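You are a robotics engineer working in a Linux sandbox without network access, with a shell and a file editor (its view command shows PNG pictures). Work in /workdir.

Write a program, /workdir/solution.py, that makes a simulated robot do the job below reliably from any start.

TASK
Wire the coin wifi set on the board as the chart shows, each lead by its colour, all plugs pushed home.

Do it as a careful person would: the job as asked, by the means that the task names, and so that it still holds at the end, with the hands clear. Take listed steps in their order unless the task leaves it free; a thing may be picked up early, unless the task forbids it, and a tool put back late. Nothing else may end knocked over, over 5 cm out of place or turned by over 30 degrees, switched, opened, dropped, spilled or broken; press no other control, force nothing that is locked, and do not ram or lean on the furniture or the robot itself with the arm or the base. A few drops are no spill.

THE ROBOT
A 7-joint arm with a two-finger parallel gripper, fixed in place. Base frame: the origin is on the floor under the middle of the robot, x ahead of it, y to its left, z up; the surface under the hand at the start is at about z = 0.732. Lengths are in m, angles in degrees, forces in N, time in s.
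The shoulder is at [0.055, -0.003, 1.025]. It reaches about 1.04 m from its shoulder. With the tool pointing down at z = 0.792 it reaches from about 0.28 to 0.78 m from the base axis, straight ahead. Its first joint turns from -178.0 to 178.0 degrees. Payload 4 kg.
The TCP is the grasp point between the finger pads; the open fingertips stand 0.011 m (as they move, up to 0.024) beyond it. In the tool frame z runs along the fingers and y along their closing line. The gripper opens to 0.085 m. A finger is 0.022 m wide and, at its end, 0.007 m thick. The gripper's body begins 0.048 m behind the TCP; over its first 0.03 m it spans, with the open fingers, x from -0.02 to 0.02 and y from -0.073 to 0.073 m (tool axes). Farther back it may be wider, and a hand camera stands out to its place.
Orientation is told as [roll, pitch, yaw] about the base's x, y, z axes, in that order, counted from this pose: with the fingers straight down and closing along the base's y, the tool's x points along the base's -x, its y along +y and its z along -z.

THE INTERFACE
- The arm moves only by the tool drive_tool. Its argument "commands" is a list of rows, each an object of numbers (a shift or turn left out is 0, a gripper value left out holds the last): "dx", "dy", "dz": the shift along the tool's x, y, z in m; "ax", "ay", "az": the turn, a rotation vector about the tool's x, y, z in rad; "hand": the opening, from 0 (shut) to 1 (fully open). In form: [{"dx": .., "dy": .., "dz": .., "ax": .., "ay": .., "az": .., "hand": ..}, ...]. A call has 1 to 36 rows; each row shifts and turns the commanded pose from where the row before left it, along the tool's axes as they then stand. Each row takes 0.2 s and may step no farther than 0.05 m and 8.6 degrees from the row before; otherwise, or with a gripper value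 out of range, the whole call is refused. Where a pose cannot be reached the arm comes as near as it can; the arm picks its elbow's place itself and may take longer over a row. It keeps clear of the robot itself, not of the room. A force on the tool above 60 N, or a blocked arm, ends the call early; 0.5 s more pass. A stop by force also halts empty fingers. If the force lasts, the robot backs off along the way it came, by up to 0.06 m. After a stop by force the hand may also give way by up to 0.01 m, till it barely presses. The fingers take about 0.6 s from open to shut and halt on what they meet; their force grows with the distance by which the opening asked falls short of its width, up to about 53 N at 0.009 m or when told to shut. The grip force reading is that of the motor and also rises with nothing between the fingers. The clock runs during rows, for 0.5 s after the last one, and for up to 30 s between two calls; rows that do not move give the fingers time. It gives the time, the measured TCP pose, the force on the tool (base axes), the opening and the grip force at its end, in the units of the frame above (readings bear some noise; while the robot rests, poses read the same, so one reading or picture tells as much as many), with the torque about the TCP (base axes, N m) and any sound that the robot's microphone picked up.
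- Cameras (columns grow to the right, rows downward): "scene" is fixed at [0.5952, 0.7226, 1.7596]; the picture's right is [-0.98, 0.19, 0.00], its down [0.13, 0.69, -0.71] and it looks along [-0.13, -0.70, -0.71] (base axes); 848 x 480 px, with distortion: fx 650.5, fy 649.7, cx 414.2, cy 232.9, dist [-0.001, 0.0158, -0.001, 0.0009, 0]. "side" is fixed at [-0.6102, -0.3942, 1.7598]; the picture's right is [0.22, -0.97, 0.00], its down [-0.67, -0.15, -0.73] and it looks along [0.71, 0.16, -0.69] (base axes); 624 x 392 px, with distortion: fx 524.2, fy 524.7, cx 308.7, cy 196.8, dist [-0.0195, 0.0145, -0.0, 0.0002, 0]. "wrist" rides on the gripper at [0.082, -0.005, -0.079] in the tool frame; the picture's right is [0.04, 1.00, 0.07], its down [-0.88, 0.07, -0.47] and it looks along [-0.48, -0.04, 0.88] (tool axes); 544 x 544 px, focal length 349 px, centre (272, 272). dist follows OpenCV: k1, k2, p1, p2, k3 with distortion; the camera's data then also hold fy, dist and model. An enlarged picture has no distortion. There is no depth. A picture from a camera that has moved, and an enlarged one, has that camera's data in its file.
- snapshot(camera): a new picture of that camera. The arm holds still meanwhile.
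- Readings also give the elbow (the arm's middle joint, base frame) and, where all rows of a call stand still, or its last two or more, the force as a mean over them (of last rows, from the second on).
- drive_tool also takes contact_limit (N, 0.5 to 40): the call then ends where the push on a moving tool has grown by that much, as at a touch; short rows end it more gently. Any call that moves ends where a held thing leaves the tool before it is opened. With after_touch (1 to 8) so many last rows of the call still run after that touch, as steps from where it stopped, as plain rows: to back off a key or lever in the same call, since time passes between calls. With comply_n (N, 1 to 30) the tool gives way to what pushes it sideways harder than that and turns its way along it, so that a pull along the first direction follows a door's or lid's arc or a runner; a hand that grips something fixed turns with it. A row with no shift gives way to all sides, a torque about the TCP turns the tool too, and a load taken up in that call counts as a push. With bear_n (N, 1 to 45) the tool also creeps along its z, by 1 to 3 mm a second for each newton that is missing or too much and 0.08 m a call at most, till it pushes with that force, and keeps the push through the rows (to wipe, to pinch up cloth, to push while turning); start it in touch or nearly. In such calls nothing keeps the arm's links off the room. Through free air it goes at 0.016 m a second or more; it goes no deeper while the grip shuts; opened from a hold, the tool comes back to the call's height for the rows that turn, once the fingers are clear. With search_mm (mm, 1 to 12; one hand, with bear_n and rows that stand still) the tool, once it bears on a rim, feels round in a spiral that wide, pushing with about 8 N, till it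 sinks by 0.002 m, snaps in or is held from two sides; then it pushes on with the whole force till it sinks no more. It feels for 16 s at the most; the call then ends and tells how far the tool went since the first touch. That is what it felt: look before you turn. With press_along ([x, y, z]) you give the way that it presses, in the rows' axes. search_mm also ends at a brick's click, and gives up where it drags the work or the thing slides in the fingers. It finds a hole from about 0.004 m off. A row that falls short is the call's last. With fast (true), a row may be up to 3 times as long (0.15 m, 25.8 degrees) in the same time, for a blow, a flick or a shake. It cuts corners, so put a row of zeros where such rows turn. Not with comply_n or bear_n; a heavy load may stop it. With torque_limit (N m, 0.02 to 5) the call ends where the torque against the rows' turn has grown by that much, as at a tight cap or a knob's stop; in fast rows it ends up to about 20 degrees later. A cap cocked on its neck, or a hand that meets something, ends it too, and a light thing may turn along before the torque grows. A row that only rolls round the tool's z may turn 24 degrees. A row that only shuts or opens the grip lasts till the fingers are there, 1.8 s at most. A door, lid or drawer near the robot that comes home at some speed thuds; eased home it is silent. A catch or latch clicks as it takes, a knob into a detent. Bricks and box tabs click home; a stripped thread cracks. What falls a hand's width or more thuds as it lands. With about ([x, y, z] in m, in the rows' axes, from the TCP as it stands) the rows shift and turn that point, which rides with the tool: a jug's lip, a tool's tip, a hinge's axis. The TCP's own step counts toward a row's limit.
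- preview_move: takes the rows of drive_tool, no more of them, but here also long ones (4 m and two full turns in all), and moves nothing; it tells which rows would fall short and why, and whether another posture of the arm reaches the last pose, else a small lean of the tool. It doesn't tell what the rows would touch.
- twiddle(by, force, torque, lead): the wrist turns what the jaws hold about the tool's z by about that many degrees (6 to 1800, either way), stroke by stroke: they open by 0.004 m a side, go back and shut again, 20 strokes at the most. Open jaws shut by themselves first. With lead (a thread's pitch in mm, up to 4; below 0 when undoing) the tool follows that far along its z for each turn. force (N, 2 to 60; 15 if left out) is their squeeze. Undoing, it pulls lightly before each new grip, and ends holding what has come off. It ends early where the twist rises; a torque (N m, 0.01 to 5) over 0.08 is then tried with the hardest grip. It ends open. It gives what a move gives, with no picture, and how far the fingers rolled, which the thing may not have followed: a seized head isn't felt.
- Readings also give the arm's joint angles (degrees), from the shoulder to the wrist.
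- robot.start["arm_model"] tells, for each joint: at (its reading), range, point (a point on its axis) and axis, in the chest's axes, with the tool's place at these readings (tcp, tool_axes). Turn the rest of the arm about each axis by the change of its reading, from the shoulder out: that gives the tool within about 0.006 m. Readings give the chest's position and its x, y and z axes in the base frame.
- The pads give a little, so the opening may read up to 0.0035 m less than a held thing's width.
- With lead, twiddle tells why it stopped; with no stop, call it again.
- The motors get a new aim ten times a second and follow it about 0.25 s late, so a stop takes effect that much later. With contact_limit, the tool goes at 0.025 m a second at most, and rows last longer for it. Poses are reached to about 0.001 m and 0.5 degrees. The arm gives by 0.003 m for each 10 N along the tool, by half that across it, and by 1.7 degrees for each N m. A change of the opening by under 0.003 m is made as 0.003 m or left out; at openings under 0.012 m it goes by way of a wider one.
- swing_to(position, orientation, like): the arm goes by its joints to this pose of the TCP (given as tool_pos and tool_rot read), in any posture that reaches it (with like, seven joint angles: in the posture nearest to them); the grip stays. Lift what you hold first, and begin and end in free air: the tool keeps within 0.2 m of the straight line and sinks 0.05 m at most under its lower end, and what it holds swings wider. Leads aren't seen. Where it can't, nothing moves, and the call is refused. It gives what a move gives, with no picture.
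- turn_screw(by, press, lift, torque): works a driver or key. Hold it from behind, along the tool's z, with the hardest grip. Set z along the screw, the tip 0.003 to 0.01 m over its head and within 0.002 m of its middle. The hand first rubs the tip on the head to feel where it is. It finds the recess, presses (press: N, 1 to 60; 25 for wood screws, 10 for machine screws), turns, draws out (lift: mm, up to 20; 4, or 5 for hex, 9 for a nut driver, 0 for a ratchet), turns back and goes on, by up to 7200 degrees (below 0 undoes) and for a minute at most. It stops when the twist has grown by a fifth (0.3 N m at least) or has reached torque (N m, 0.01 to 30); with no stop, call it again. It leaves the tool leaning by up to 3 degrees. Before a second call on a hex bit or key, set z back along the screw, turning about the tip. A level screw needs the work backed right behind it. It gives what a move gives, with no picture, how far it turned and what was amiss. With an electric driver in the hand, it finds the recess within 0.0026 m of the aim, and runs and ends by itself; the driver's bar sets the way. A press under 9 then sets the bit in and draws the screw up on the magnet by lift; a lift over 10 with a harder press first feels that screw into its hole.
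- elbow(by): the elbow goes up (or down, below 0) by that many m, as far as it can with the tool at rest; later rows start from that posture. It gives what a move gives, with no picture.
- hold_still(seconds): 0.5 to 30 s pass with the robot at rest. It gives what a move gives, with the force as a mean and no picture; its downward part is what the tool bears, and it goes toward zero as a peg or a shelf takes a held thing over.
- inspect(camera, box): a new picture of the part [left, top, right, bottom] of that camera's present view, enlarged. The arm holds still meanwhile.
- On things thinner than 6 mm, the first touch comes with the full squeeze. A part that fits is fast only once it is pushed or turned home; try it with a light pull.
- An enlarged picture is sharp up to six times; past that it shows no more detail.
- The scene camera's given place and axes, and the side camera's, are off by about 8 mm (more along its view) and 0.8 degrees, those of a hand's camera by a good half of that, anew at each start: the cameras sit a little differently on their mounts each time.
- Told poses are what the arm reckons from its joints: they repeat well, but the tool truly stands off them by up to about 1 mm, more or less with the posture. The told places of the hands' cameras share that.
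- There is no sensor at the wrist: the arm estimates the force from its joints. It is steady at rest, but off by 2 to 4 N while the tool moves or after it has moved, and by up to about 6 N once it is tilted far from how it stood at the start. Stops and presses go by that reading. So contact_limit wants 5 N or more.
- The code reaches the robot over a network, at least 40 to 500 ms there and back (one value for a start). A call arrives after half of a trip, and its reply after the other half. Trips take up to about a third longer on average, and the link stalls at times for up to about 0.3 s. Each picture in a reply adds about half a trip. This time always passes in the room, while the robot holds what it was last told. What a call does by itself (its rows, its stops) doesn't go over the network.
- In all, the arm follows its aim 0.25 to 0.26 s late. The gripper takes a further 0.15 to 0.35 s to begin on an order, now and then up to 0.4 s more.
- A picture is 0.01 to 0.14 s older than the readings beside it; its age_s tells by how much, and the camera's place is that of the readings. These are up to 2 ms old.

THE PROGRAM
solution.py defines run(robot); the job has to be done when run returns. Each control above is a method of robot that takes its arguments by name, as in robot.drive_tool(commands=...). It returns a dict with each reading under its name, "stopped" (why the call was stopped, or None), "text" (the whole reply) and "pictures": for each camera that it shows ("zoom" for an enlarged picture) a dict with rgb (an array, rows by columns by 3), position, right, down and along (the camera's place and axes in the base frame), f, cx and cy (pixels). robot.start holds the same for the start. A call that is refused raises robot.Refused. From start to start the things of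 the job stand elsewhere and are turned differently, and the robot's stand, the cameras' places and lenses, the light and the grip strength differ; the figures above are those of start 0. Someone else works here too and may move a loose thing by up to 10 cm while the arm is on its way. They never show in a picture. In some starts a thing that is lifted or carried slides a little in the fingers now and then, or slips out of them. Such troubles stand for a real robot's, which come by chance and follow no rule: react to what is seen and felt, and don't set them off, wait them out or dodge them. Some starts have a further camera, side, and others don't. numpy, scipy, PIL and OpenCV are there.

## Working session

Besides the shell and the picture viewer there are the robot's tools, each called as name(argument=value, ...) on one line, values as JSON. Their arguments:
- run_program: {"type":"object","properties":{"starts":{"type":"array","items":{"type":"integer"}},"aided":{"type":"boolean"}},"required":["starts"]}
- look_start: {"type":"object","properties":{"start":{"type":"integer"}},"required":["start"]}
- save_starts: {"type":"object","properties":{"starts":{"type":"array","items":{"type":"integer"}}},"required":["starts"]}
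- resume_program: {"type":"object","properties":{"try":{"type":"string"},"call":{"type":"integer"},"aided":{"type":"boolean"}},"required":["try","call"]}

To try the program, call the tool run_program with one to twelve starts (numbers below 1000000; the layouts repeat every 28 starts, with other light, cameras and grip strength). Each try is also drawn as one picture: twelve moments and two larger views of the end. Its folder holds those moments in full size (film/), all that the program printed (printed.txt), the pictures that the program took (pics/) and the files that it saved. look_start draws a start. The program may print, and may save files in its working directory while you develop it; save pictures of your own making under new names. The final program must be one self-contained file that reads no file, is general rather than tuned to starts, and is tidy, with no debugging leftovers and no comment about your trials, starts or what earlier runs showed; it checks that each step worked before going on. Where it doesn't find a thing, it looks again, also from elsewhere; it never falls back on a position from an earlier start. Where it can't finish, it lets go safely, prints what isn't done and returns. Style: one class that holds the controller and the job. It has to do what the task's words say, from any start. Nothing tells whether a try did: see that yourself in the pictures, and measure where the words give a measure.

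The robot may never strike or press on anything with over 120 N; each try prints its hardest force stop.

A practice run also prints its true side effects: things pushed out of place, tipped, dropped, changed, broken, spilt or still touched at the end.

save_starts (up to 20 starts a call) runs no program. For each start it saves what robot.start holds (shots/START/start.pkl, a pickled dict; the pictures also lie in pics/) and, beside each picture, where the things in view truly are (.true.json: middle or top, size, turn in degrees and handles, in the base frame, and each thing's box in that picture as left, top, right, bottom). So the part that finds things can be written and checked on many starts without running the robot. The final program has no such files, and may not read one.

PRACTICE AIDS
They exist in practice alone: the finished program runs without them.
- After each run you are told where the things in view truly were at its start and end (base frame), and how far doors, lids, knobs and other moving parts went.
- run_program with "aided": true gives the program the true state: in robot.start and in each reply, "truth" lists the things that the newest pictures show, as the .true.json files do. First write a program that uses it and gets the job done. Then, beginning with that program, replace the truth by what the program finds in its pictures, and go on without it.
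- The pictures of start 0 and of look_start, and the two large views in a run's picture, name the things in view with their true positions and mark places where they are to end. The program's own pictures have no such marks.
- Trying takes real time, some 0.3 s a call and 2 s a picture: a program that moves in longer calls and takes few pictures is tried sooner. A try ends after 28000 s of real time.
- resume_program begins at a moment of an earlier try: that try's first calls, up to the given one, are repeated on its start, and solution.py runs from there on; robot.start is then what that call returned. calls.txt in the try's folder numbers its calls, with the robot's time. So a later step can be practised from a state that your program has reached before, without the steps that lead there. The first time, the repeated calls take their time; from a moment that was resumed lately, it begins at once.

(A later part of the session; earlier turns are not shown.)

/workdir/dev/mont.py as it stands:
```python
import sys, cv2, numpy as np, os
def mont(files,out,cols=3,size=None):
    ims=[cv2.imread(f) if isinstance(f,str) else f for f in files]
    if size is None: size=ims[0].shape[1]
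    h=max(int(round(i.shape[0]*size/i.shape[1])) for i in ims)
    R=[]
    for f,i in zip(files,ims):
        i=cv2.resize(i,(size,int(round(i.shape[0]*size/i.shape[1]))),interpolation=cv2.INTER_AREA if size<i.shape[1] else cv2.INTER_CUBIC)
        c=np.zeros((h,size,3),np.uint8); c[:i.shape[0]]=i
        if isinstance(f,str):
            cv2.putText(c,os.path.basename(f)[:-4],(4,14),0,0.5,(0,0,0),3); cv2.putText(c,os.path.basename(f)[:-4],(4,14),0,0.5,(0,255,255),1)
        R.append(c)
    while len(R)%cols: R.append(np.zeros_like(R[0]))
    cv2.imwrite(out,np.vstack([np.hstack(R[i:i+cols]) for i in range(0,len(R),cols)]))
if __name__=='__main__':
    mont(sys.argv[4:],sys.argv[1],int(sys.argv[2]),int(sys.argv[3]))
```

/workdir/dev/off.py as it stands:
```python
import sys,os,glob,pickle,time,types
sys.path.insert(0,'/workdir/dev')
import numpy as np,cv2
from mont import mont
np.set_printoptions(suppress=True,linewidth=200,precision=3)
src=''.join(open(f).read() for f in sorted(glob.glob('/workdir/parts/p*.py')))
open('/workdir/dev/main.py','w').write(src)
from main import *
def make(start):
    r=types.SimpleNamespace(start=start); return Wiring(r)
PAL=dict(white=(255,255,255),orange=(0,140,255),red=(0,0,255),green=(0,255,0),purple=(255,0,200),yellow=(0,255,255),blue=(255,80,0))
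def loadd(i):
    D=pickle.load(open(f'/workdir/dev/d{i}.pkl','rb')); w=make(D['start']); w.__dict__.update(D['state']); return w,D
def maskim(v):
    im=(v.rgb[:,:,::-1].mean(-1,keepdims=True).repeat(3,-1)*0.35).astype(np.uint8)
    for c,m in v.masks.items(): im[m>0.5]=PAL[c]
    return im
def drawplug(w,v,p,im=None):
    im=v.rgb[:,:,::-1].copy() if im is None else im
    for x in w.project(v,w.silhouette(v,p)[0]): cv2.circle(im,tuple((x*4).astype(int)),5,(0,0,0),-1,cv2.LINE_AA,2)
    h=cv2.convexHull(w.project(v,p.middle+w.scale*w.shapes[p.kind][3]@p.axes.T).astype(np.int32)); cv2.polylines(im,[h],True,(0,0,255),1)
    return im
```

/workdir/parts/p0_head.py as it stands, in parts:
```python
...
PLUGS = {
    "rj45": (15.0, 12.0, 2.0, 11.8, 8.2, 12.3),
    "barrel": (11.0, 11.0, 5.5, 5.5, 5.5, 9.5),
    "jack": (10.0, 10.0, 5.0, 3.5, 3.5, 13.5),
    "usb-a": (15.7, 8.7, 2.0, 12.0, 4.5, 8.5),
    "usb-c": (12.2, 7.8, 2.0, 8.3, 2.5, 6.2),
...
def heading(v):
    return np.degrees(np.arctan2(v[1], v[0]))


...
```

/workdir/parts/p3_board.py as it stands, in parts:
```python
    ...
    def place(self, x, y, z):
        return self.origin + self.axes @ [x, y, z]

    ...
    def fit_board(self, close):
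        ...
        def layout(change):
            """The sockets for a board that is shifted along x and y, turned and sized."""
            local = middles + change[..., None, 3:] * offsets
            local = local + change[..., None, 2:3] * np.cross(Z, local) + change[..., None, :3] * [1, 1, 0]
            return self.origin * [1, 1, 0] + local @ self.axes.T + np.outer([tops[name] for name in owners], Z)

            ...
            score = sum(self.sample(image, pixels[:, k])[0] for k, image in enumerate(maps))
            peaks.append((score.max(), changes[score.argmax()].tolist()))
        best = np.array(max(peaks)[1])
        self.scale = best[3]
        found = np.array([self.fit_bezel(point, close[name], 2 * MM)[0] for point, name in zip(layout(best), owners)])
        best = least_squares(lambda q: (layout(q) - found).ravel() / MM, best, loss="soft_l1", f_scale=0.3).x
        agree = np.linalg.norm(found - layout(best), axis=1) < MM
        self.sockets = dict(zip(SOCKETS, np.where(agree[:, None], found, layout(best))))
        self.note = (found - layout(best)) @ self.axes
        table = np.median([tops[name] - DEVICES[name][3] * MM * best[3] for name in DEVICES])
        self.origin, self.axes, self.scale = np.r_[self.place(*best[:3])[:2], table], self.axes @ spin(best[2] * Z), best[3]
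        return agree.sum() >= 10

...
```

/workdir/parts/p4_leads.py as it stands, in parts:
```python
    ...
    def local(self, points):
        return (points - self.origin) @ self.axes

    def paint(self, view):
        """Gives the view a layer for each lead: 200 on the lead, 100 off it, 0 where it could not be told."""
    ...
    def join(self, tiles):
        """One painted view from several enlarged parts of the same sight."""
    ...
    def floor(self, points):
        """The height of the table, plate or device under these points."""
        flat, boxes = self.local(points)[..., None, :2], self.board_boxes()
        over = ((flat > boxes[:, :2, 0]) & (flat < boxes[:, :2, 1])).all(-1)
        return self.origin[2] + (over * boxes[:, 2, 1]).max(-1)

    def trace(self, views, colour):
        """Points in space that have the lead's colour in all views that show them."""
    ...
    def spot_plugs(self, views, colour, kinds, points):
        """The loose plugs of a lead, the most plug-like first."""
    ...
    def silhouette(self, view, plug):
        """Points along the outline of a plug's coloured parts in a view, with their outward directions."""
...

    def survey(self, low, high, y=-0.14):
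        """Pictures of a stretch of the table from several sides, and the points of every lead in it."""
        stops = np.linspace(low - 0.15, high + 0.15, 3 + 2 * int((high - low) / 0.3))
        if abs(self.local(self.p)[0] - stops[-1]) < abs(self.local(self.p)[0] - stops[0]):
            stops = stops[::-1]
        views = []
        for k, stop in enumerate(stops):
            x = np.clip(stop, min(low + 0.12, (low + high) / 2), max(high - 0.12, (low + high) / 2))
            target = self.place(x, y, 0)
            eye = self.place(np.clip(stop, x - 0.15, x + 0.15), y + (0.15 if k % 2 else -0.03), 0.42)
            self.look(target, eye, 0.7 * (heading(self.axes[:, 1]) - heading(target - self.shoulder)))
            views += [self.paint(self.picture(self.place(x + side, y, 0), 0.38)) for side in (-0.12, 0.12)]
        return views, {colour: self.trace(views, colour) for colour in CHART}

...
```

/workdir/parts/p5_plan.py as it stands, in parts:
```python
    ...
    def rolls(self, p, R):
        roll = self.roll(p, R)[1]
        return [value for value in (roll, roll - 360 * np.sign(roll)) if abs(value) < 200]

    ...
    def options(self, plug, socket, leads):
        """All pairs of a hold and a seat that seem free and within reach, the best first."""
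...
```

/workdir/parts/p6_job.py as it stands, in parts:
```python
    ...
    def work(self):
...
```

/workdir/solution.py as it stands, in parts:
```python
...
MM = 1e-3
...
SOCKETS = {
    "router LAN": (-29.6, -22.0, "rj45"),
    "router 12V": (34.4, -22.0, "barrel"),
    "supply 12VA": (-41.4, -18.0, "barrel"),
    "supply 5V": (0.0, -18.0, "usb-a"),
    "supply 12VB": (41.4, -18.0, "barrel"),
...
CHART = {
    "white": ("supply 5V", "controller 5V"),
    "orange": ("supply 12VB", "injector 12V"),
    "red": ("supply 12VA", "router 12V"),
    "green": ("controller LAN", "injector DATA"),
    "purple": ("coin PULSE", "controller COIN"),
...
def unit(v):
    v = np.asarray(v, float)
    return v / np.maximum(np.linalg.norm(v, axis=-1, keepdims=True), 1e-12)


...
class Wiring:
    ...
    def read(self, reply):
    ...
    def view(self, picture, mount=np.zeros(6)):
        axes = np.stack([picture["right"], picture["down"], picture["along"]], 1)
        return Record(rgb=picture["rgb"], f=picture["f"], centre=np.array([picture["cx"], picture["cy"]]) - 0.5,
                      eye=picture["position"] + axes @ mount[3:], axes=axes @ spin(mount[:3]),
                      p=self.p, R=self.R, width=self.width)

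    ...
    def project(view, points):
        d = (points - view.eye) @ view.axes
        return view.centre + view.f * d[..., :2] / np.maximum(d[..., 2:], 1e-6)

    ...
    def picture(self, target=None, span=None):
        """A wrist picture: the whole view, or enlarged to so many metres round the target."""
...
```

```bash
cd /workdir && python3 - <<'E'
import re
p='parts/p4_leads.py'; s=open(p).read()
s=s.replace("""            views += [self.paint(self.picture(self.place(x + side, y, 0), 0.38)) for side in (-0.12, 0.12)]
""","""            views.append(self.join([self.paint(self.picture(self.place(x + side, y, 0), 0.38)) for side in (-0.12, 0.12)]))
""")
s=s.replace('''    def survey(self, low''','''    def laid_flat(self, plug):
        """A roughly placed plug as it most likely lies: on its broad side, and level if it is near to that."""
        plug, rest = Record(**vars(plug)), self.floor(plug.middle) + PLUGS[plug.kind][1] * MM * self.scale / 2
        if abs(plug.axis[2]) < 0.3 and plug.middle[2] < rest + 0.003:
            plug.axis = unit(plug.axis * [1, 1, 0])
        plug.middle = np.r_[plug.middle[:2], max(plug.middle[2], rest + 0.015 * abs(plug.axis[2]))]
        across = unit(np.cross(Z, plug.axis))
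        plug.axes = np.stack([plug.axis, across, np.cross(plug.axis, across)], 1)
        return plug

    def survey(self, low''')
open(p,'w').write(s)
p='parts/p3_board.py'; s=open(p).read()
s=s.replace("        self.note = (found - layout(best)) @ self.axes\n","")
open(p,'w').write(s)
p='dev/off.py'; s=open(p).read()
s=s.replace("""    im=(v.rgb[:,:,::-1].mean(-1,keepdims=True).repeat(3,-1)*0.35).astype(np.uint8)
    for c,m in v.masks.items(): im[m>0.5]=PAL[c]""","""    im=(cv2.resize(flat(v),v.layers['red'].shape).mean(-1,keepdims=True).repeat(3,-1)*0.35).astype(np.uint8)
    for c,m in v.layers.items(): im[m>150]=PAL[c]""")
s+='''def flat(v):
    if not hasattr(v,'tiles'): return v.rgb[:,:,::-1].copy()
    n=len(v.layers['red']); im=np.zeros((n,n,3),np.uint8)
    for t in v.tiles:
        w=cv2.warpAffine(t.rgb[:,:,::-1],np.c_[np.eye(2)*v.f/t.f,v.centre-t.centre*v.f/t.f],(n,n)); im=np.where(im.any(-1,keepdims=True),im,w)
    return im
'''
open(p,'w').write(s)
E
cat > dev/t_dev.py <<'E'


import pickle, time, traceback, zlib
cv2.setNumThreads(1)
np.set_printoptions(suppress=True, linewidth=220, precision=1)
PAL = dict(white=(255,255,255),orange=(0,140,255),red=(0,0,255),green=(0,255,0),purple=(255,0,200),yellow=(0,255,255),blue=(255,80,0))
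class Counter:
    def __init__(s, robot): s.r=robot; s.n=0; s.start=robot.start; s.Refused=robot.Refused; s.log=None
    def __getattr__(s, name):
        def f(**kw):
            s.n+=1
            try: o=getattr(s.r,name)(**kw)
            except s.Refused as e:
                s.log('REFUSED',name,str(e)[:150]); raise
            if name!='preview_move':
                if o.get('stopped') and 'contact_limit' not in kw: s.log('STOP',name,o['stopped'][:150],o.get('joint angles'))
                for k in o:
                    if 'reach' in k or 'sound' in k or 'heard' in k: s.log('KEY',k,o[k],o.get('joint angles'))
                if name=='swing_to': s.log('swing',o.get('joint angles'))
            return o
        return f
class Dev(Wiring):
    def __init__(s, robot):
        s.t0=time.time(); s.lf=open('log.txt','w'); r=Counter(robot); r.log=s.log; super().__init__(r)
    def log(s,*a):
        print(f"[{s.robot.n} t{s.reply['time']:.0f} w{time.time()-s.t0:.0f} c{time.process_time():.0f}]",*a,file=s.lf,flush=True)
    def dump(s,tag,*a):
        st={k:v for k,v in vars(s).items() if k not in('robot','lf','reply','t0')}
        open(f'{s.robot.n:04d}_{tag}.pkz','wb').write(zlib.compress(pickle.dumps((st,a)),1))
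    def flat(s,v):
        if not hasattr(v,'tiles'): return v.rgb[:,:,::-1].copy()
        n=len(v.layers['red']); im=np.zeros((n,n,3),np.uint8)
        for t in v.tiles:
            w=cv2.warpAffine(t.rgb[:,:,::-1],np.c_[np.eye(2)*v.f/t.f,v.centre-t.centre*v.f/t.f],(n,n)); im=np.where(im.any(-1,keepdims=True),im,w)
        return im
    def draw(s,v,p,im=None,col=(0,0,0)):
        im=s.flat(v) if im is None else im
        for x in s.project(v,s.silhouette(v,p)[0]): cv2.circle(im,tuple((x*4).astype(int).tolist()),5,col,-1,cv2.LINE_AA,2)
        h=cv2.convexHull(s.project(v,p.middle+s.scale*s.shapes[p.kind][3]@p.axes.T).astype(np.int32)); cv2.polylines(im,[h],True,col,1)
        return im
    def save(s,tag,ims): cv2.imwrite(f'{s.robot.n:04d}_{tag}.jpg',np.hstack(ims))
    def pl(s,p): return f"{p.colour} {p.kind} {s.local(p.middle)*1000} yaw {heading(p.axis@s.axes):.0f} pitch {np.degrees(np.arcsin(p.axis[2])):.0f}"+(f" roll {np.degrees(np.arcsin(p.axes[2,1])):.0f} fit {p.fit:.2f}" if hasattr(p,'fit') else f" score {p.score:.2f}")
    def debug(s,tag,*a):
        try: s.dbg(tag,*a)
        except Exception: s.log('DEBUG FAIL',tag,traceback.format_exc())
    def dbg(s,tag,*a):
        if tag=='survey':
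            V,L,P=a; s.log(tag,len(V),' | '.join(s.pl(p) for p in P)); s.dump(tag,*a); ims=[]
            for v in V[1::2]:
                im=s.flat(v)
                for p in P:
                    u,w=s.project(v,np.array([p.middle+.02*p.axis,p.middle+0.045*p.axis])).astype(int).tolist(); cv2.arrowedLine(im,u,w,(255,255,0),2)
                ims.append(im[:660])
            s.save(tag,ims)
        elif tag=='measure':
            V,p,pairs=a; s.log(tag,s.pl(p),[(q.socket,round(q.cost,1)) for q in pairs]); s.save(tag,[s.draw(v,p) for v in V]); s.dump(tag,*a)
        elif tag=='plan':
            p,so,L,O,o=a; s.dump(tag,p,so,L,o)
            s.log(tag,so,len(O),None if o is None else f"cost {o.cost:.2f} slant {o.hold.slant:.0f} clutter {o.hold.clutter:.1f} open {o.hold.opening*1000:.0f} room {o.hold.room*1000:.1f} edge {o.hold.edgewise} rolls {np.array(o.rolls)} swerve {o.swerve} cam {'B' if o.hold.R[:,0]@p.axis<0 else 'A'} yz {o.hold.R[2,1]:.2f}")
        elif tag=='pre':
            v,seen,p=a; s.log(tag,f'{seen.fit:.2f}',(seen.middle-p.middle)@p.axes*1000,s.joints); s.save(tag,[s.draw(v,seen)])
        elif tag=='grip':
            h,held=a; s.log(tag,f'w {s.width*1000:.1f} gap {h.gap*1000:.1f} dp',(s.p-h.p)*1000,s.force)
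        elif tag=='hand':
            v,p,h=a; s.log(tag,f'{p.fit:.2f} w {s.width*1000:.1f}',((p.middle-s.p)@s.R-h.middle)@h.axes*1000,np.degrees(Rotation.from_matrix(h.axes.T@s.R.T@p.axes).as_rotvec()),s.joints,s.force); s.save(tag,[s.draw(v,p)]); s.dump(tag,*a)
        elif tag=='press':
            d,l,m=a; s.log(tag,' '.join(f'{x*1000:.1f}:{y:.0f}' for x,y in zip(d,l)),m@s.axes*1000)
        elif tag in('seated','setback'):
            s.log(tag.upper(),*a); s.dump('state'); s.scene(tag)
        else: s.log(tag,*a)
    def scene(s,tag):
        v=s.view(s.robot.start['pictures']['scene']) if 'scene' in s.robot.start['pictures'] else s.sc
        s.sc=v
        q=s.project(v,np.array([s.place(x,y,z) for x in(-.37,.4) for y in(-.25,.06) for z in (0,.12)])); h,w=v.rgb.shape[:2]
        box=[int(x) for x in np.r_[np.maximum(q.min(0),0),np.minimum(q.max(0),[w,h])]]
        s.save(tag,[s.robot.inspect(camera='scene',box=box)['pictures']['zoom']['rgb'][:,:,::-1]])
    def find_board(s):
        ok=super().find_board(); s.log('board',ok,s.origin*1000,heading(s.axes[:,0]),s.scale,s.mount*1000); s.dump('state'); return ok
def run(robot):
    d=Dev(robot)
    try: d.work()
    except Exception:
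        d.log(traceback.format_exc()); print(traceback.format_exc()[-300:])
    d.log('END',len(d.seated)); print('seated',len(d.seated))
E
cat > b.sh <<'E'
#!/bin/sh
cd /workdir; cat parts/p*.py dev/t_dev.py "$@" > solution.py && python3 -m py_compile solution.py && (python3 -m pyflakes solution.py 2>/dev/null | head)
E
chmod +x b.sh; ./b.sh
cat > dev/o_plan.py <<'E'
from off import *
for i in (1,2,12,15,20):
    w,D=loadd(i); V=[w.paint(v) for v in D['sur']]
    t=time.time(); L={c:w.trace(V,c) for c in CHART}; print(i,'trace',time.time()-t)
    for c in CHART:
        P=w.spot_plugs(V,c,sorted({SOCKETS[s][2] for s in CHART[c]}),L[c])[:2]; o=''
        t=time.time()
        for p in P:
            for so in CHART[c]:
                if SOCKETS[so][2]!=p.kind: continue
                O=w.options(w.laid_flat(p),so,L)
                if O:
                    q=O[0]; o+=f" | {len(O)} {q.cost:.1f} s{q.hold.slant:.0f} c{q.hold.clutter:.1f} r{q.rolls[0]:.0f},{q.rolls[1]:.0f} {'B' if q.hold.R[:,0]@p.axis<0 else 'A'}"
                else: o+=' | none'
        print(' ',c,f'{time.time()-t:.1f}s',o)
E
cd dev && python3 o_plan.py
```

```text
1 trace 0.9961421489715576
  white 0.4s  | 21 3.1 s55 c3.0 r-83,-6 B | 26 4.8 s30 c3.7 r-2,174 A
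  orange 1.2s  | 92 0.2 s50 c0.0 r93,24 B | 66 0.1 s50 c0.0 r93,19 B | 92 3.3 s55 c3.0 r-131,-28 B | 66 3.3 s55 c3.0 r-131,-6 B
  red 1.2s  | 98 0.2 s50 c0.0 r-122,-36 B | 90 0.2 s45 c0.0 r58,137 A | 78 1.8 s50 c1.4 r128,15 B | 80 1.8 s50 c1.4 r128,8 B
  green 0.6s  | 19 0.2 s50 c0.0 r119,9 B | 19 0.2 s50 c0.0 r119,19 B | 19 0.5 s55 c0.2 r-104,9 B | 19 0.5 s55 c0.2 r-104,19 B
  purple 0.9s  | 92 0.1 s55 c0.0 r-51,4 B | 84 0.1 s55 c0.0 r-51,13 B | 126 3.3 s45 c3.1 r-17,-124 A | 117 3.5 s45 c3.1 r-17,-141 A
  yellow 0.5s  | 3 0.8 s75 c0.0 r-55,23 B | 4 0.8 s75 c0.0 r-55,38 B | 7 4.0 s70 c3.1 r155,23 B | 8 3.9 s70 c3.1 r155,38 B
  blue 0.6s  | 14 3.4 s55 c3.0 r123,-23 B | 19 3.3 s55 c3.0 r123,4 B | 13 0.2 s60 c0.0 r-52,-23 B | 18 0.2 s60 c0.0 r-52,4 B
2 trace 0.9174065589904785
  white 0.3s  | 22 0.3 s50 c0.0 r121,164 A | 14 4.2 s70 c3.3 r119,-6 B
  orange 1.1s  | 96 1.8 s55 c1.6 r-122,-39 B | 69 1.8 s55 c1.6 r-122,-19 B | 96 0.2 s55 c0.0 r99,13 B | 69 0.2 s55 c0.0 r99,6 B
  red 0.9s  | 60 0.7 s45 c0.6 r88,135 A | 43 0.7 s45 c0.6 r88,129 A | 58 0.4 s55 c0.1 r78,6 B | 43 0.4 s55 c0.1 r78,1 B
  green 0.7s  | 19 2.0 s55 c1.9 r-68,-4 B | 19 2.1 s55 c1.9 r-68,5 B | 23 3.1 s55 c3.0 r-4,-4 B | 23 3.1 s55 c3.0 r-4,5 B
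  purple 0.8s  | 101 0.2 s55 c0.0 r-66,-10 B | 78 0.1 s55 c0.0 r-66,-1 B | 113 4.0 s45 c3.6 r-3,-138 A | 93 4.1 s45 c3.6 r-3,-129 A
  yellow 0.6s  | 19 0.3 s50 c0.0 r-125,9 B | 14 0.4 s50 c0.0 r-125,25 B | 8 3.7 s55 c3.0 r130,9 B | 8 3.6 s55 c3.0 r130,25 B
  blue 0.9s  | 14 3.1 s55 c3.0 r-110,-29 B | 19 3.2 s55 c3.0 r-110,-8 B | 12 3.3 s55 c3.0 r102,-29 B | 16 3.2 s55 c3.0 r102,-8 B
12 trace 1.0594165325164795
  white 0.2s  | 23 2.6 s55 c2.5 r-50,-15 B | none
  orange 0.9s  | 106 1.2 s55 c1.0 r107,16 B | 68 1.2 s45 c1.0 r-73,-141 A | 106 3.2 s50 c3.0 r-127,-36 B | 68 3.3 s50 c3.0 r-127,-12 B
  red 0.6s  | none | none | 105 0.8 s50 c0.6 r-128,-45 B | 73 0.8 s45 c0.6 r52,129 A
  green 0.7s  | 3 4.5 s50 c2.8 r-155,1 B | 13 3.6 s55 c2.6 r-155,13 B | 11 2.7 s40 c2.2 r-112,-179 A | 21 2.3 s50 c2.2 r68,13 B
  purple 0.9s  | 105 0.4 s50 c0.2 r-67,0 B | 77 0.4 s50 c0.2 r-67,-20 B | 104 3.1 s55 c3.0 r113,52 B | 77 3.2 s55 c3.0 r113,32 B
  yellow 0.8s  | 21 0.9 s50 c0.7 r-68,17 B | 14 0.9 s50 c0.7 r-68,35 B | 21 4.1 s60 c3.7 r140,17 B | 14 4.0 s60 c3.7 r140,35 B
  blue 0.7s  | 14 3.4 s40 c3.1 r45,149 A | 12 3.8 s40 c3.1 r45,176 A | 13 2.7 s55 c2.4 r112,-31 B | 10 3.3 s50 c2.5 r112,-4 B
15 trace 1.157433271408081
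  white 0.2s  | none | none
  orange 1.2s  | 170 0.4 s65 c0.1 r15,-18 B | 100 0.4 s55 c0.3 r15,3 B | 106 3.3 s45 c3.0 r28,136 A | 61 3.4 s45 c3.0 r28,132 A
  red 0.6s  | 19 1.3 s75 c0.6 r-73,-25 B | 5 1.3 s75 c0.6 r-73,-31 B | 35 1.4 s60 c0.8 r83,1 B | 19 1.4 s60 c0.8 r83,-31 B
  green 0.9s  | 31 0.0 s50 c0.0 r10,-9 B | 31 0.0 s50 c0.0 r10,2 B | 21 3.3 s55 c3.1 r-116,-9 B | 21 3.3 s55 c3.1 r-116,2 B
  purple 0.8s  | 107 0.4 s55 c0.2 r-66,-11 B | 83 0.3 s55 c0.2 r-66,-5 B | 107 3.6 s45 c3.3 r-27,-140 A | 83 3.7 s45 c3.3 r-27,-133 A
  yellow 0.6s  | 21 3.4 s55 c3.2 r108,6 B | 14 3.3 s55 c3.2 r108,24 B | 18 3.2 s55 c3.0 r-74,6 B | 12 3.2 s55 c3.0 r-74,24 B
  blue 0.6s  | 13 3.4 s60 c3.2 r-96,-35 B | 19 3.4 s60 c3.2 r-96,-13 B | 14 3.4 s55 c3.1 r80,-35 B | 21 3.3 s55 c3.1 r80,-13 B
20 trace 0.8353137969970703
  white 0.2s  | 18 3.0 s50 c2.8 r100,-1 B | none
  orange 0.9s  | 73 0.3 s60 c0.1 r39,-7 B | 43 0.3 s60 c0.1 r39,12 B | 98 2.5 s55 c2.3 r-112,-33 B | 65 2.5 s55 c2.3 r-112,-14 B
  red 0.7s  | 94 2.7 s50 c2.5 r81,141 A | 78 2.6 s50 c2.5 r81,135 A | none | none
  green 0.5s  | 26 2.8 s45 c1.9 r-2,-178 A | 26 2.7 s45 c1.9 r-2,-169 A | 19 0.3 s55 c0.0 r128,2 B | 19 0.3 s55 c0.0 r128,11 B
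  purple 0.8s  | 89 0.2 s55 c0.0 r-97,-4 B | 78 0.2 s55 c0.0 r-97,-20 B | 125 3.3 s45 c3.0 r-4,-133 A | 113 3.4 s45 c3.0 r-4,-123 A
  yellow 0.5s  | 19 0.4 s50 c0.2 r-88,14 B | 14 0.4 s50 c0.2 r-88,29 B | 5 3.3 s60 c3.0 r117,14 B | 6 3.3 s60 c3.0 r117,29 B
  blue 0.5s  | 11 3.2 s55 c3.0 r-118,-24 B | 13 3.3 s55 c3.0 r-118,-2 B | none | none
```

```bash
cd /workdir && python3 - <<'E'
p='dev/t_dev.py'; s=open(p).read()
s=s.replace("""                if name=='swing_to'""","""                if o.get('truth'): s.truth=o['truth']
                if name=='swing_to'""")
s=s.replace("s.log=None","s.log=None; s.truth=[]")
s=s.replace("""    def debug(s,tag,*a):""","""    def tr(s,p):
        ce=p.middle+p.axis*(PLUGS[p.kind][5]-9)/2000*s.scale
        for t in s.robot.truth:
            if t['name']==p.colour+' plug' and np.linalg.norm(t['centre']-ce)<0.03:
                return f" TRUE err {(ce-t['centre'])@p.axes*1000} yaw {(heading(p.axis)-t['yaw']-90+180)%360-180:.1f} tilt {np.degrees(np.arcsin(p.axis[2]))+90-t['tilt']:.1f} ({t['tilt']})"
        return ''
    def debug(s,tag,*a):""")
s=s.replace("s.log(tag,s.pl(p),[","s.log(tag,s.pl(p),s.tr(p),[")
s=s.replace("as_rotvec()),s.joints,s.force)","as_rotvec()),s.tr(p),s.joints.round(),s.force)")
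open(p,'w').write(s)
E
./b.sh
```

```text
(no output)
```

run_program(starts=[0,2], aided=true)

```text
start 0: the program ran to its end; ended at 1619 s after 1297 calls; force stops 0; side effects: none; picture: runs/008_start0/film.png
truly, at the start (base frame, m): blue lead middle [0.397, -0.276, 0.735]; blue plug middle [0.537, -0.098, 0.742], turned -39.0 degrees; blue plug middle [0.254, -0.453, 0.738], turned 144.0 degrees; red lead middle [0.546, -0.087, 0.735]; red plug middle [0.635, 0.01, 0.738], turned -42.0 degrees; red plug middle [0.458, -0.184, 0.738], turned 138.0 degrees; yellow lead middle [0.318, -0.443, 0.736]; yellow plug middle [0.33, -0.278, 0.739], turned 24.0 degrees; yellow plug middle [0.254, -0.607, 0.738], turned 159.0 degrees; orange lead middle [0.436, -0.097, 0.735]; orange plug middle [0.552, 0.038, 0.738], turned -29.0 degrees; orange plug middle [0.366, -0.248, 0.738], turned -178.0 degrees; white lead middle [0.172, -0.357, 0.735]; white plug middle [0.282, -0.297, 0.737], turned -88.0 degrees; white plug middle [0.102, -0.462, 0.736], turned 155.0 degrees; green lead middle [0.427, 0.016, 0.735]
truly, at the end (base frame, m): blue lead middle [0.623, -0.117, 0.816]; blue plug middle [0.535, -0.251, 0.781], turned 57.0 degrees; blue plug middle [0.69, -0.026, 0.783], turned 57.0 degrees; red lead middle [0.646, -0.118, 0.86]; red plug middle [0.656, -0.08, 0.785], turned 47.0 degrees; red plug middle [0.623, -0.139, 0.795], turned -27.0 degrees; yellow lead middle [0.362, -0.483, 0.806]; yellow plug middle [0.435, -0.408, 0.781], turned 57.0 degrees; yellow plug middle [0.248, -0.584, 0.741], turned 45.0 degrees; orange lead middle [0.552, -0.297, 0.803]; orange plug middle [0.487, -0.415, 0.783], turned 74.0 degrees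; orange plug middle [0.578, -0.208, 0.795], turned 36.0 degrees; white lead middle [0.479, -0.304, 0.82]; white plug middle [0.415, -0.352, 0.751], turned -113.0 degrees; white plug middle [0.566, -0.288, 0.786], turned -122.0 degrees; green lead middle [0.419, -0.431, 0.846]
The white lead: there is no way to take the plug.
The green lead: there is no way to take the plug.
The yellow lead: there is no way to take the plug.
The blue lead: there is no way to take the plug.
The white lead: the plug did not go in.
The green lead: there is no way to take the plug.
The yellow lead: there is no way to take the plug.
The blue lead: there is no way to take the plug.
The white lead: there is no way to take the plug.
The yellow lead: there is no way to take the plug.
Not done: the white lead is not in supply 5V.
Not done: the yellow lead is not in aerial LAN.
seated 12

start 2: the program ran to its end; ended at 1340 s after 1258 calls; force stops 0; side effects: none; picture: runs/008_start2/film.png
truly, at the start (base frame, m): blue lead middle [0.555, -0.257, 0.731]; blue plug middle [0.666, -0.064, 0.735], turned -29.0 degrees; blue plug middle [0.422, -0.438, 0.735], turned 144.0 degrees; red lead middle [0.639, -0.209, 0.732]; red plug middle [0.674, -0.093, 0.734], turned -13.0 degrees; red plug middle [0.564, -0.312, 0.734], turned 137.0 degrees; yellow lead middle [0.411, -0.451, 0.733]; yellow plug middle [0.54, -0.343, 0.735], turned -75.0 degrees; yellow plug middle [0.332, -0.605, 0.735], turned 152.0 degrees; orange lead middle [0.526, -0.173, 0.731]; orange plug middle [0.631, -0.021, 0.734], turned -37.0 degrees; orange plug middle [0.405, -0.312, 0.734], turned 143.0 degrees; white lead middle [0.292, -0.527, 0.731]; white plug middle [0.337, -0.404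, 0.733], turned -27.0 degrees; white plug middle [0.251, -0.645, 0.733], turned 134.0 degrees; green lead middle [0.573, -0.11, 0.736]
truly, at the end (base frame, m): blue lead middle [0.665, -0.235, 0.772]; blue plug middle [0.805, -0.128, 0.778], turned 52.0 degrees; blue plug middle [0.475, -0.341, 0.736], turned 109.0 degrees; red lead middle [0.761, -0.206, 0.853]; red plug middle [0.767, -0.176, 0.78], turned 32.0 degrees; red plug middle [0.727, -0.234, 0.789], turned 42.0 degrees; yellow lead middle [0.464, -0.55, 0.86]; yellow plug middle [0.515, -0.481, 0.776], turned 52.0 degrees; yellow plug middle [0.393, -0.632, 0.782], turned 52.0 degrees; orange lead middle [0.639, -0.381, 0.797]; orange plug middle [0.564, -0.493, 0.778], turned 95.0 degrees; orange plug middle [0.677, -0.296, 0.789], turned 68.0 degrees; white lead middle [0.683, -0.312, 0.847]; white plug middle [0.702, -0.265, 0.79], turned 52.0 degrees; white plug middle [0.655, -0.375, 0.782], turned 52.0 degrees; green lead middle [0.566, -0.398, 0.84]
The white lead: there is no way to take the plug.
The green lead: there is no way to take the plug.
The yellow lead: there is no way to take the plug.
The blue lead: there is no way to take the plug.
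The white lead: the plug did not go in.
The blue lead: there is no way to take the plug.
The blue lead: there is no way to take the plug.
Not done: the blue lead is not in controller WAN.
seated 13
```

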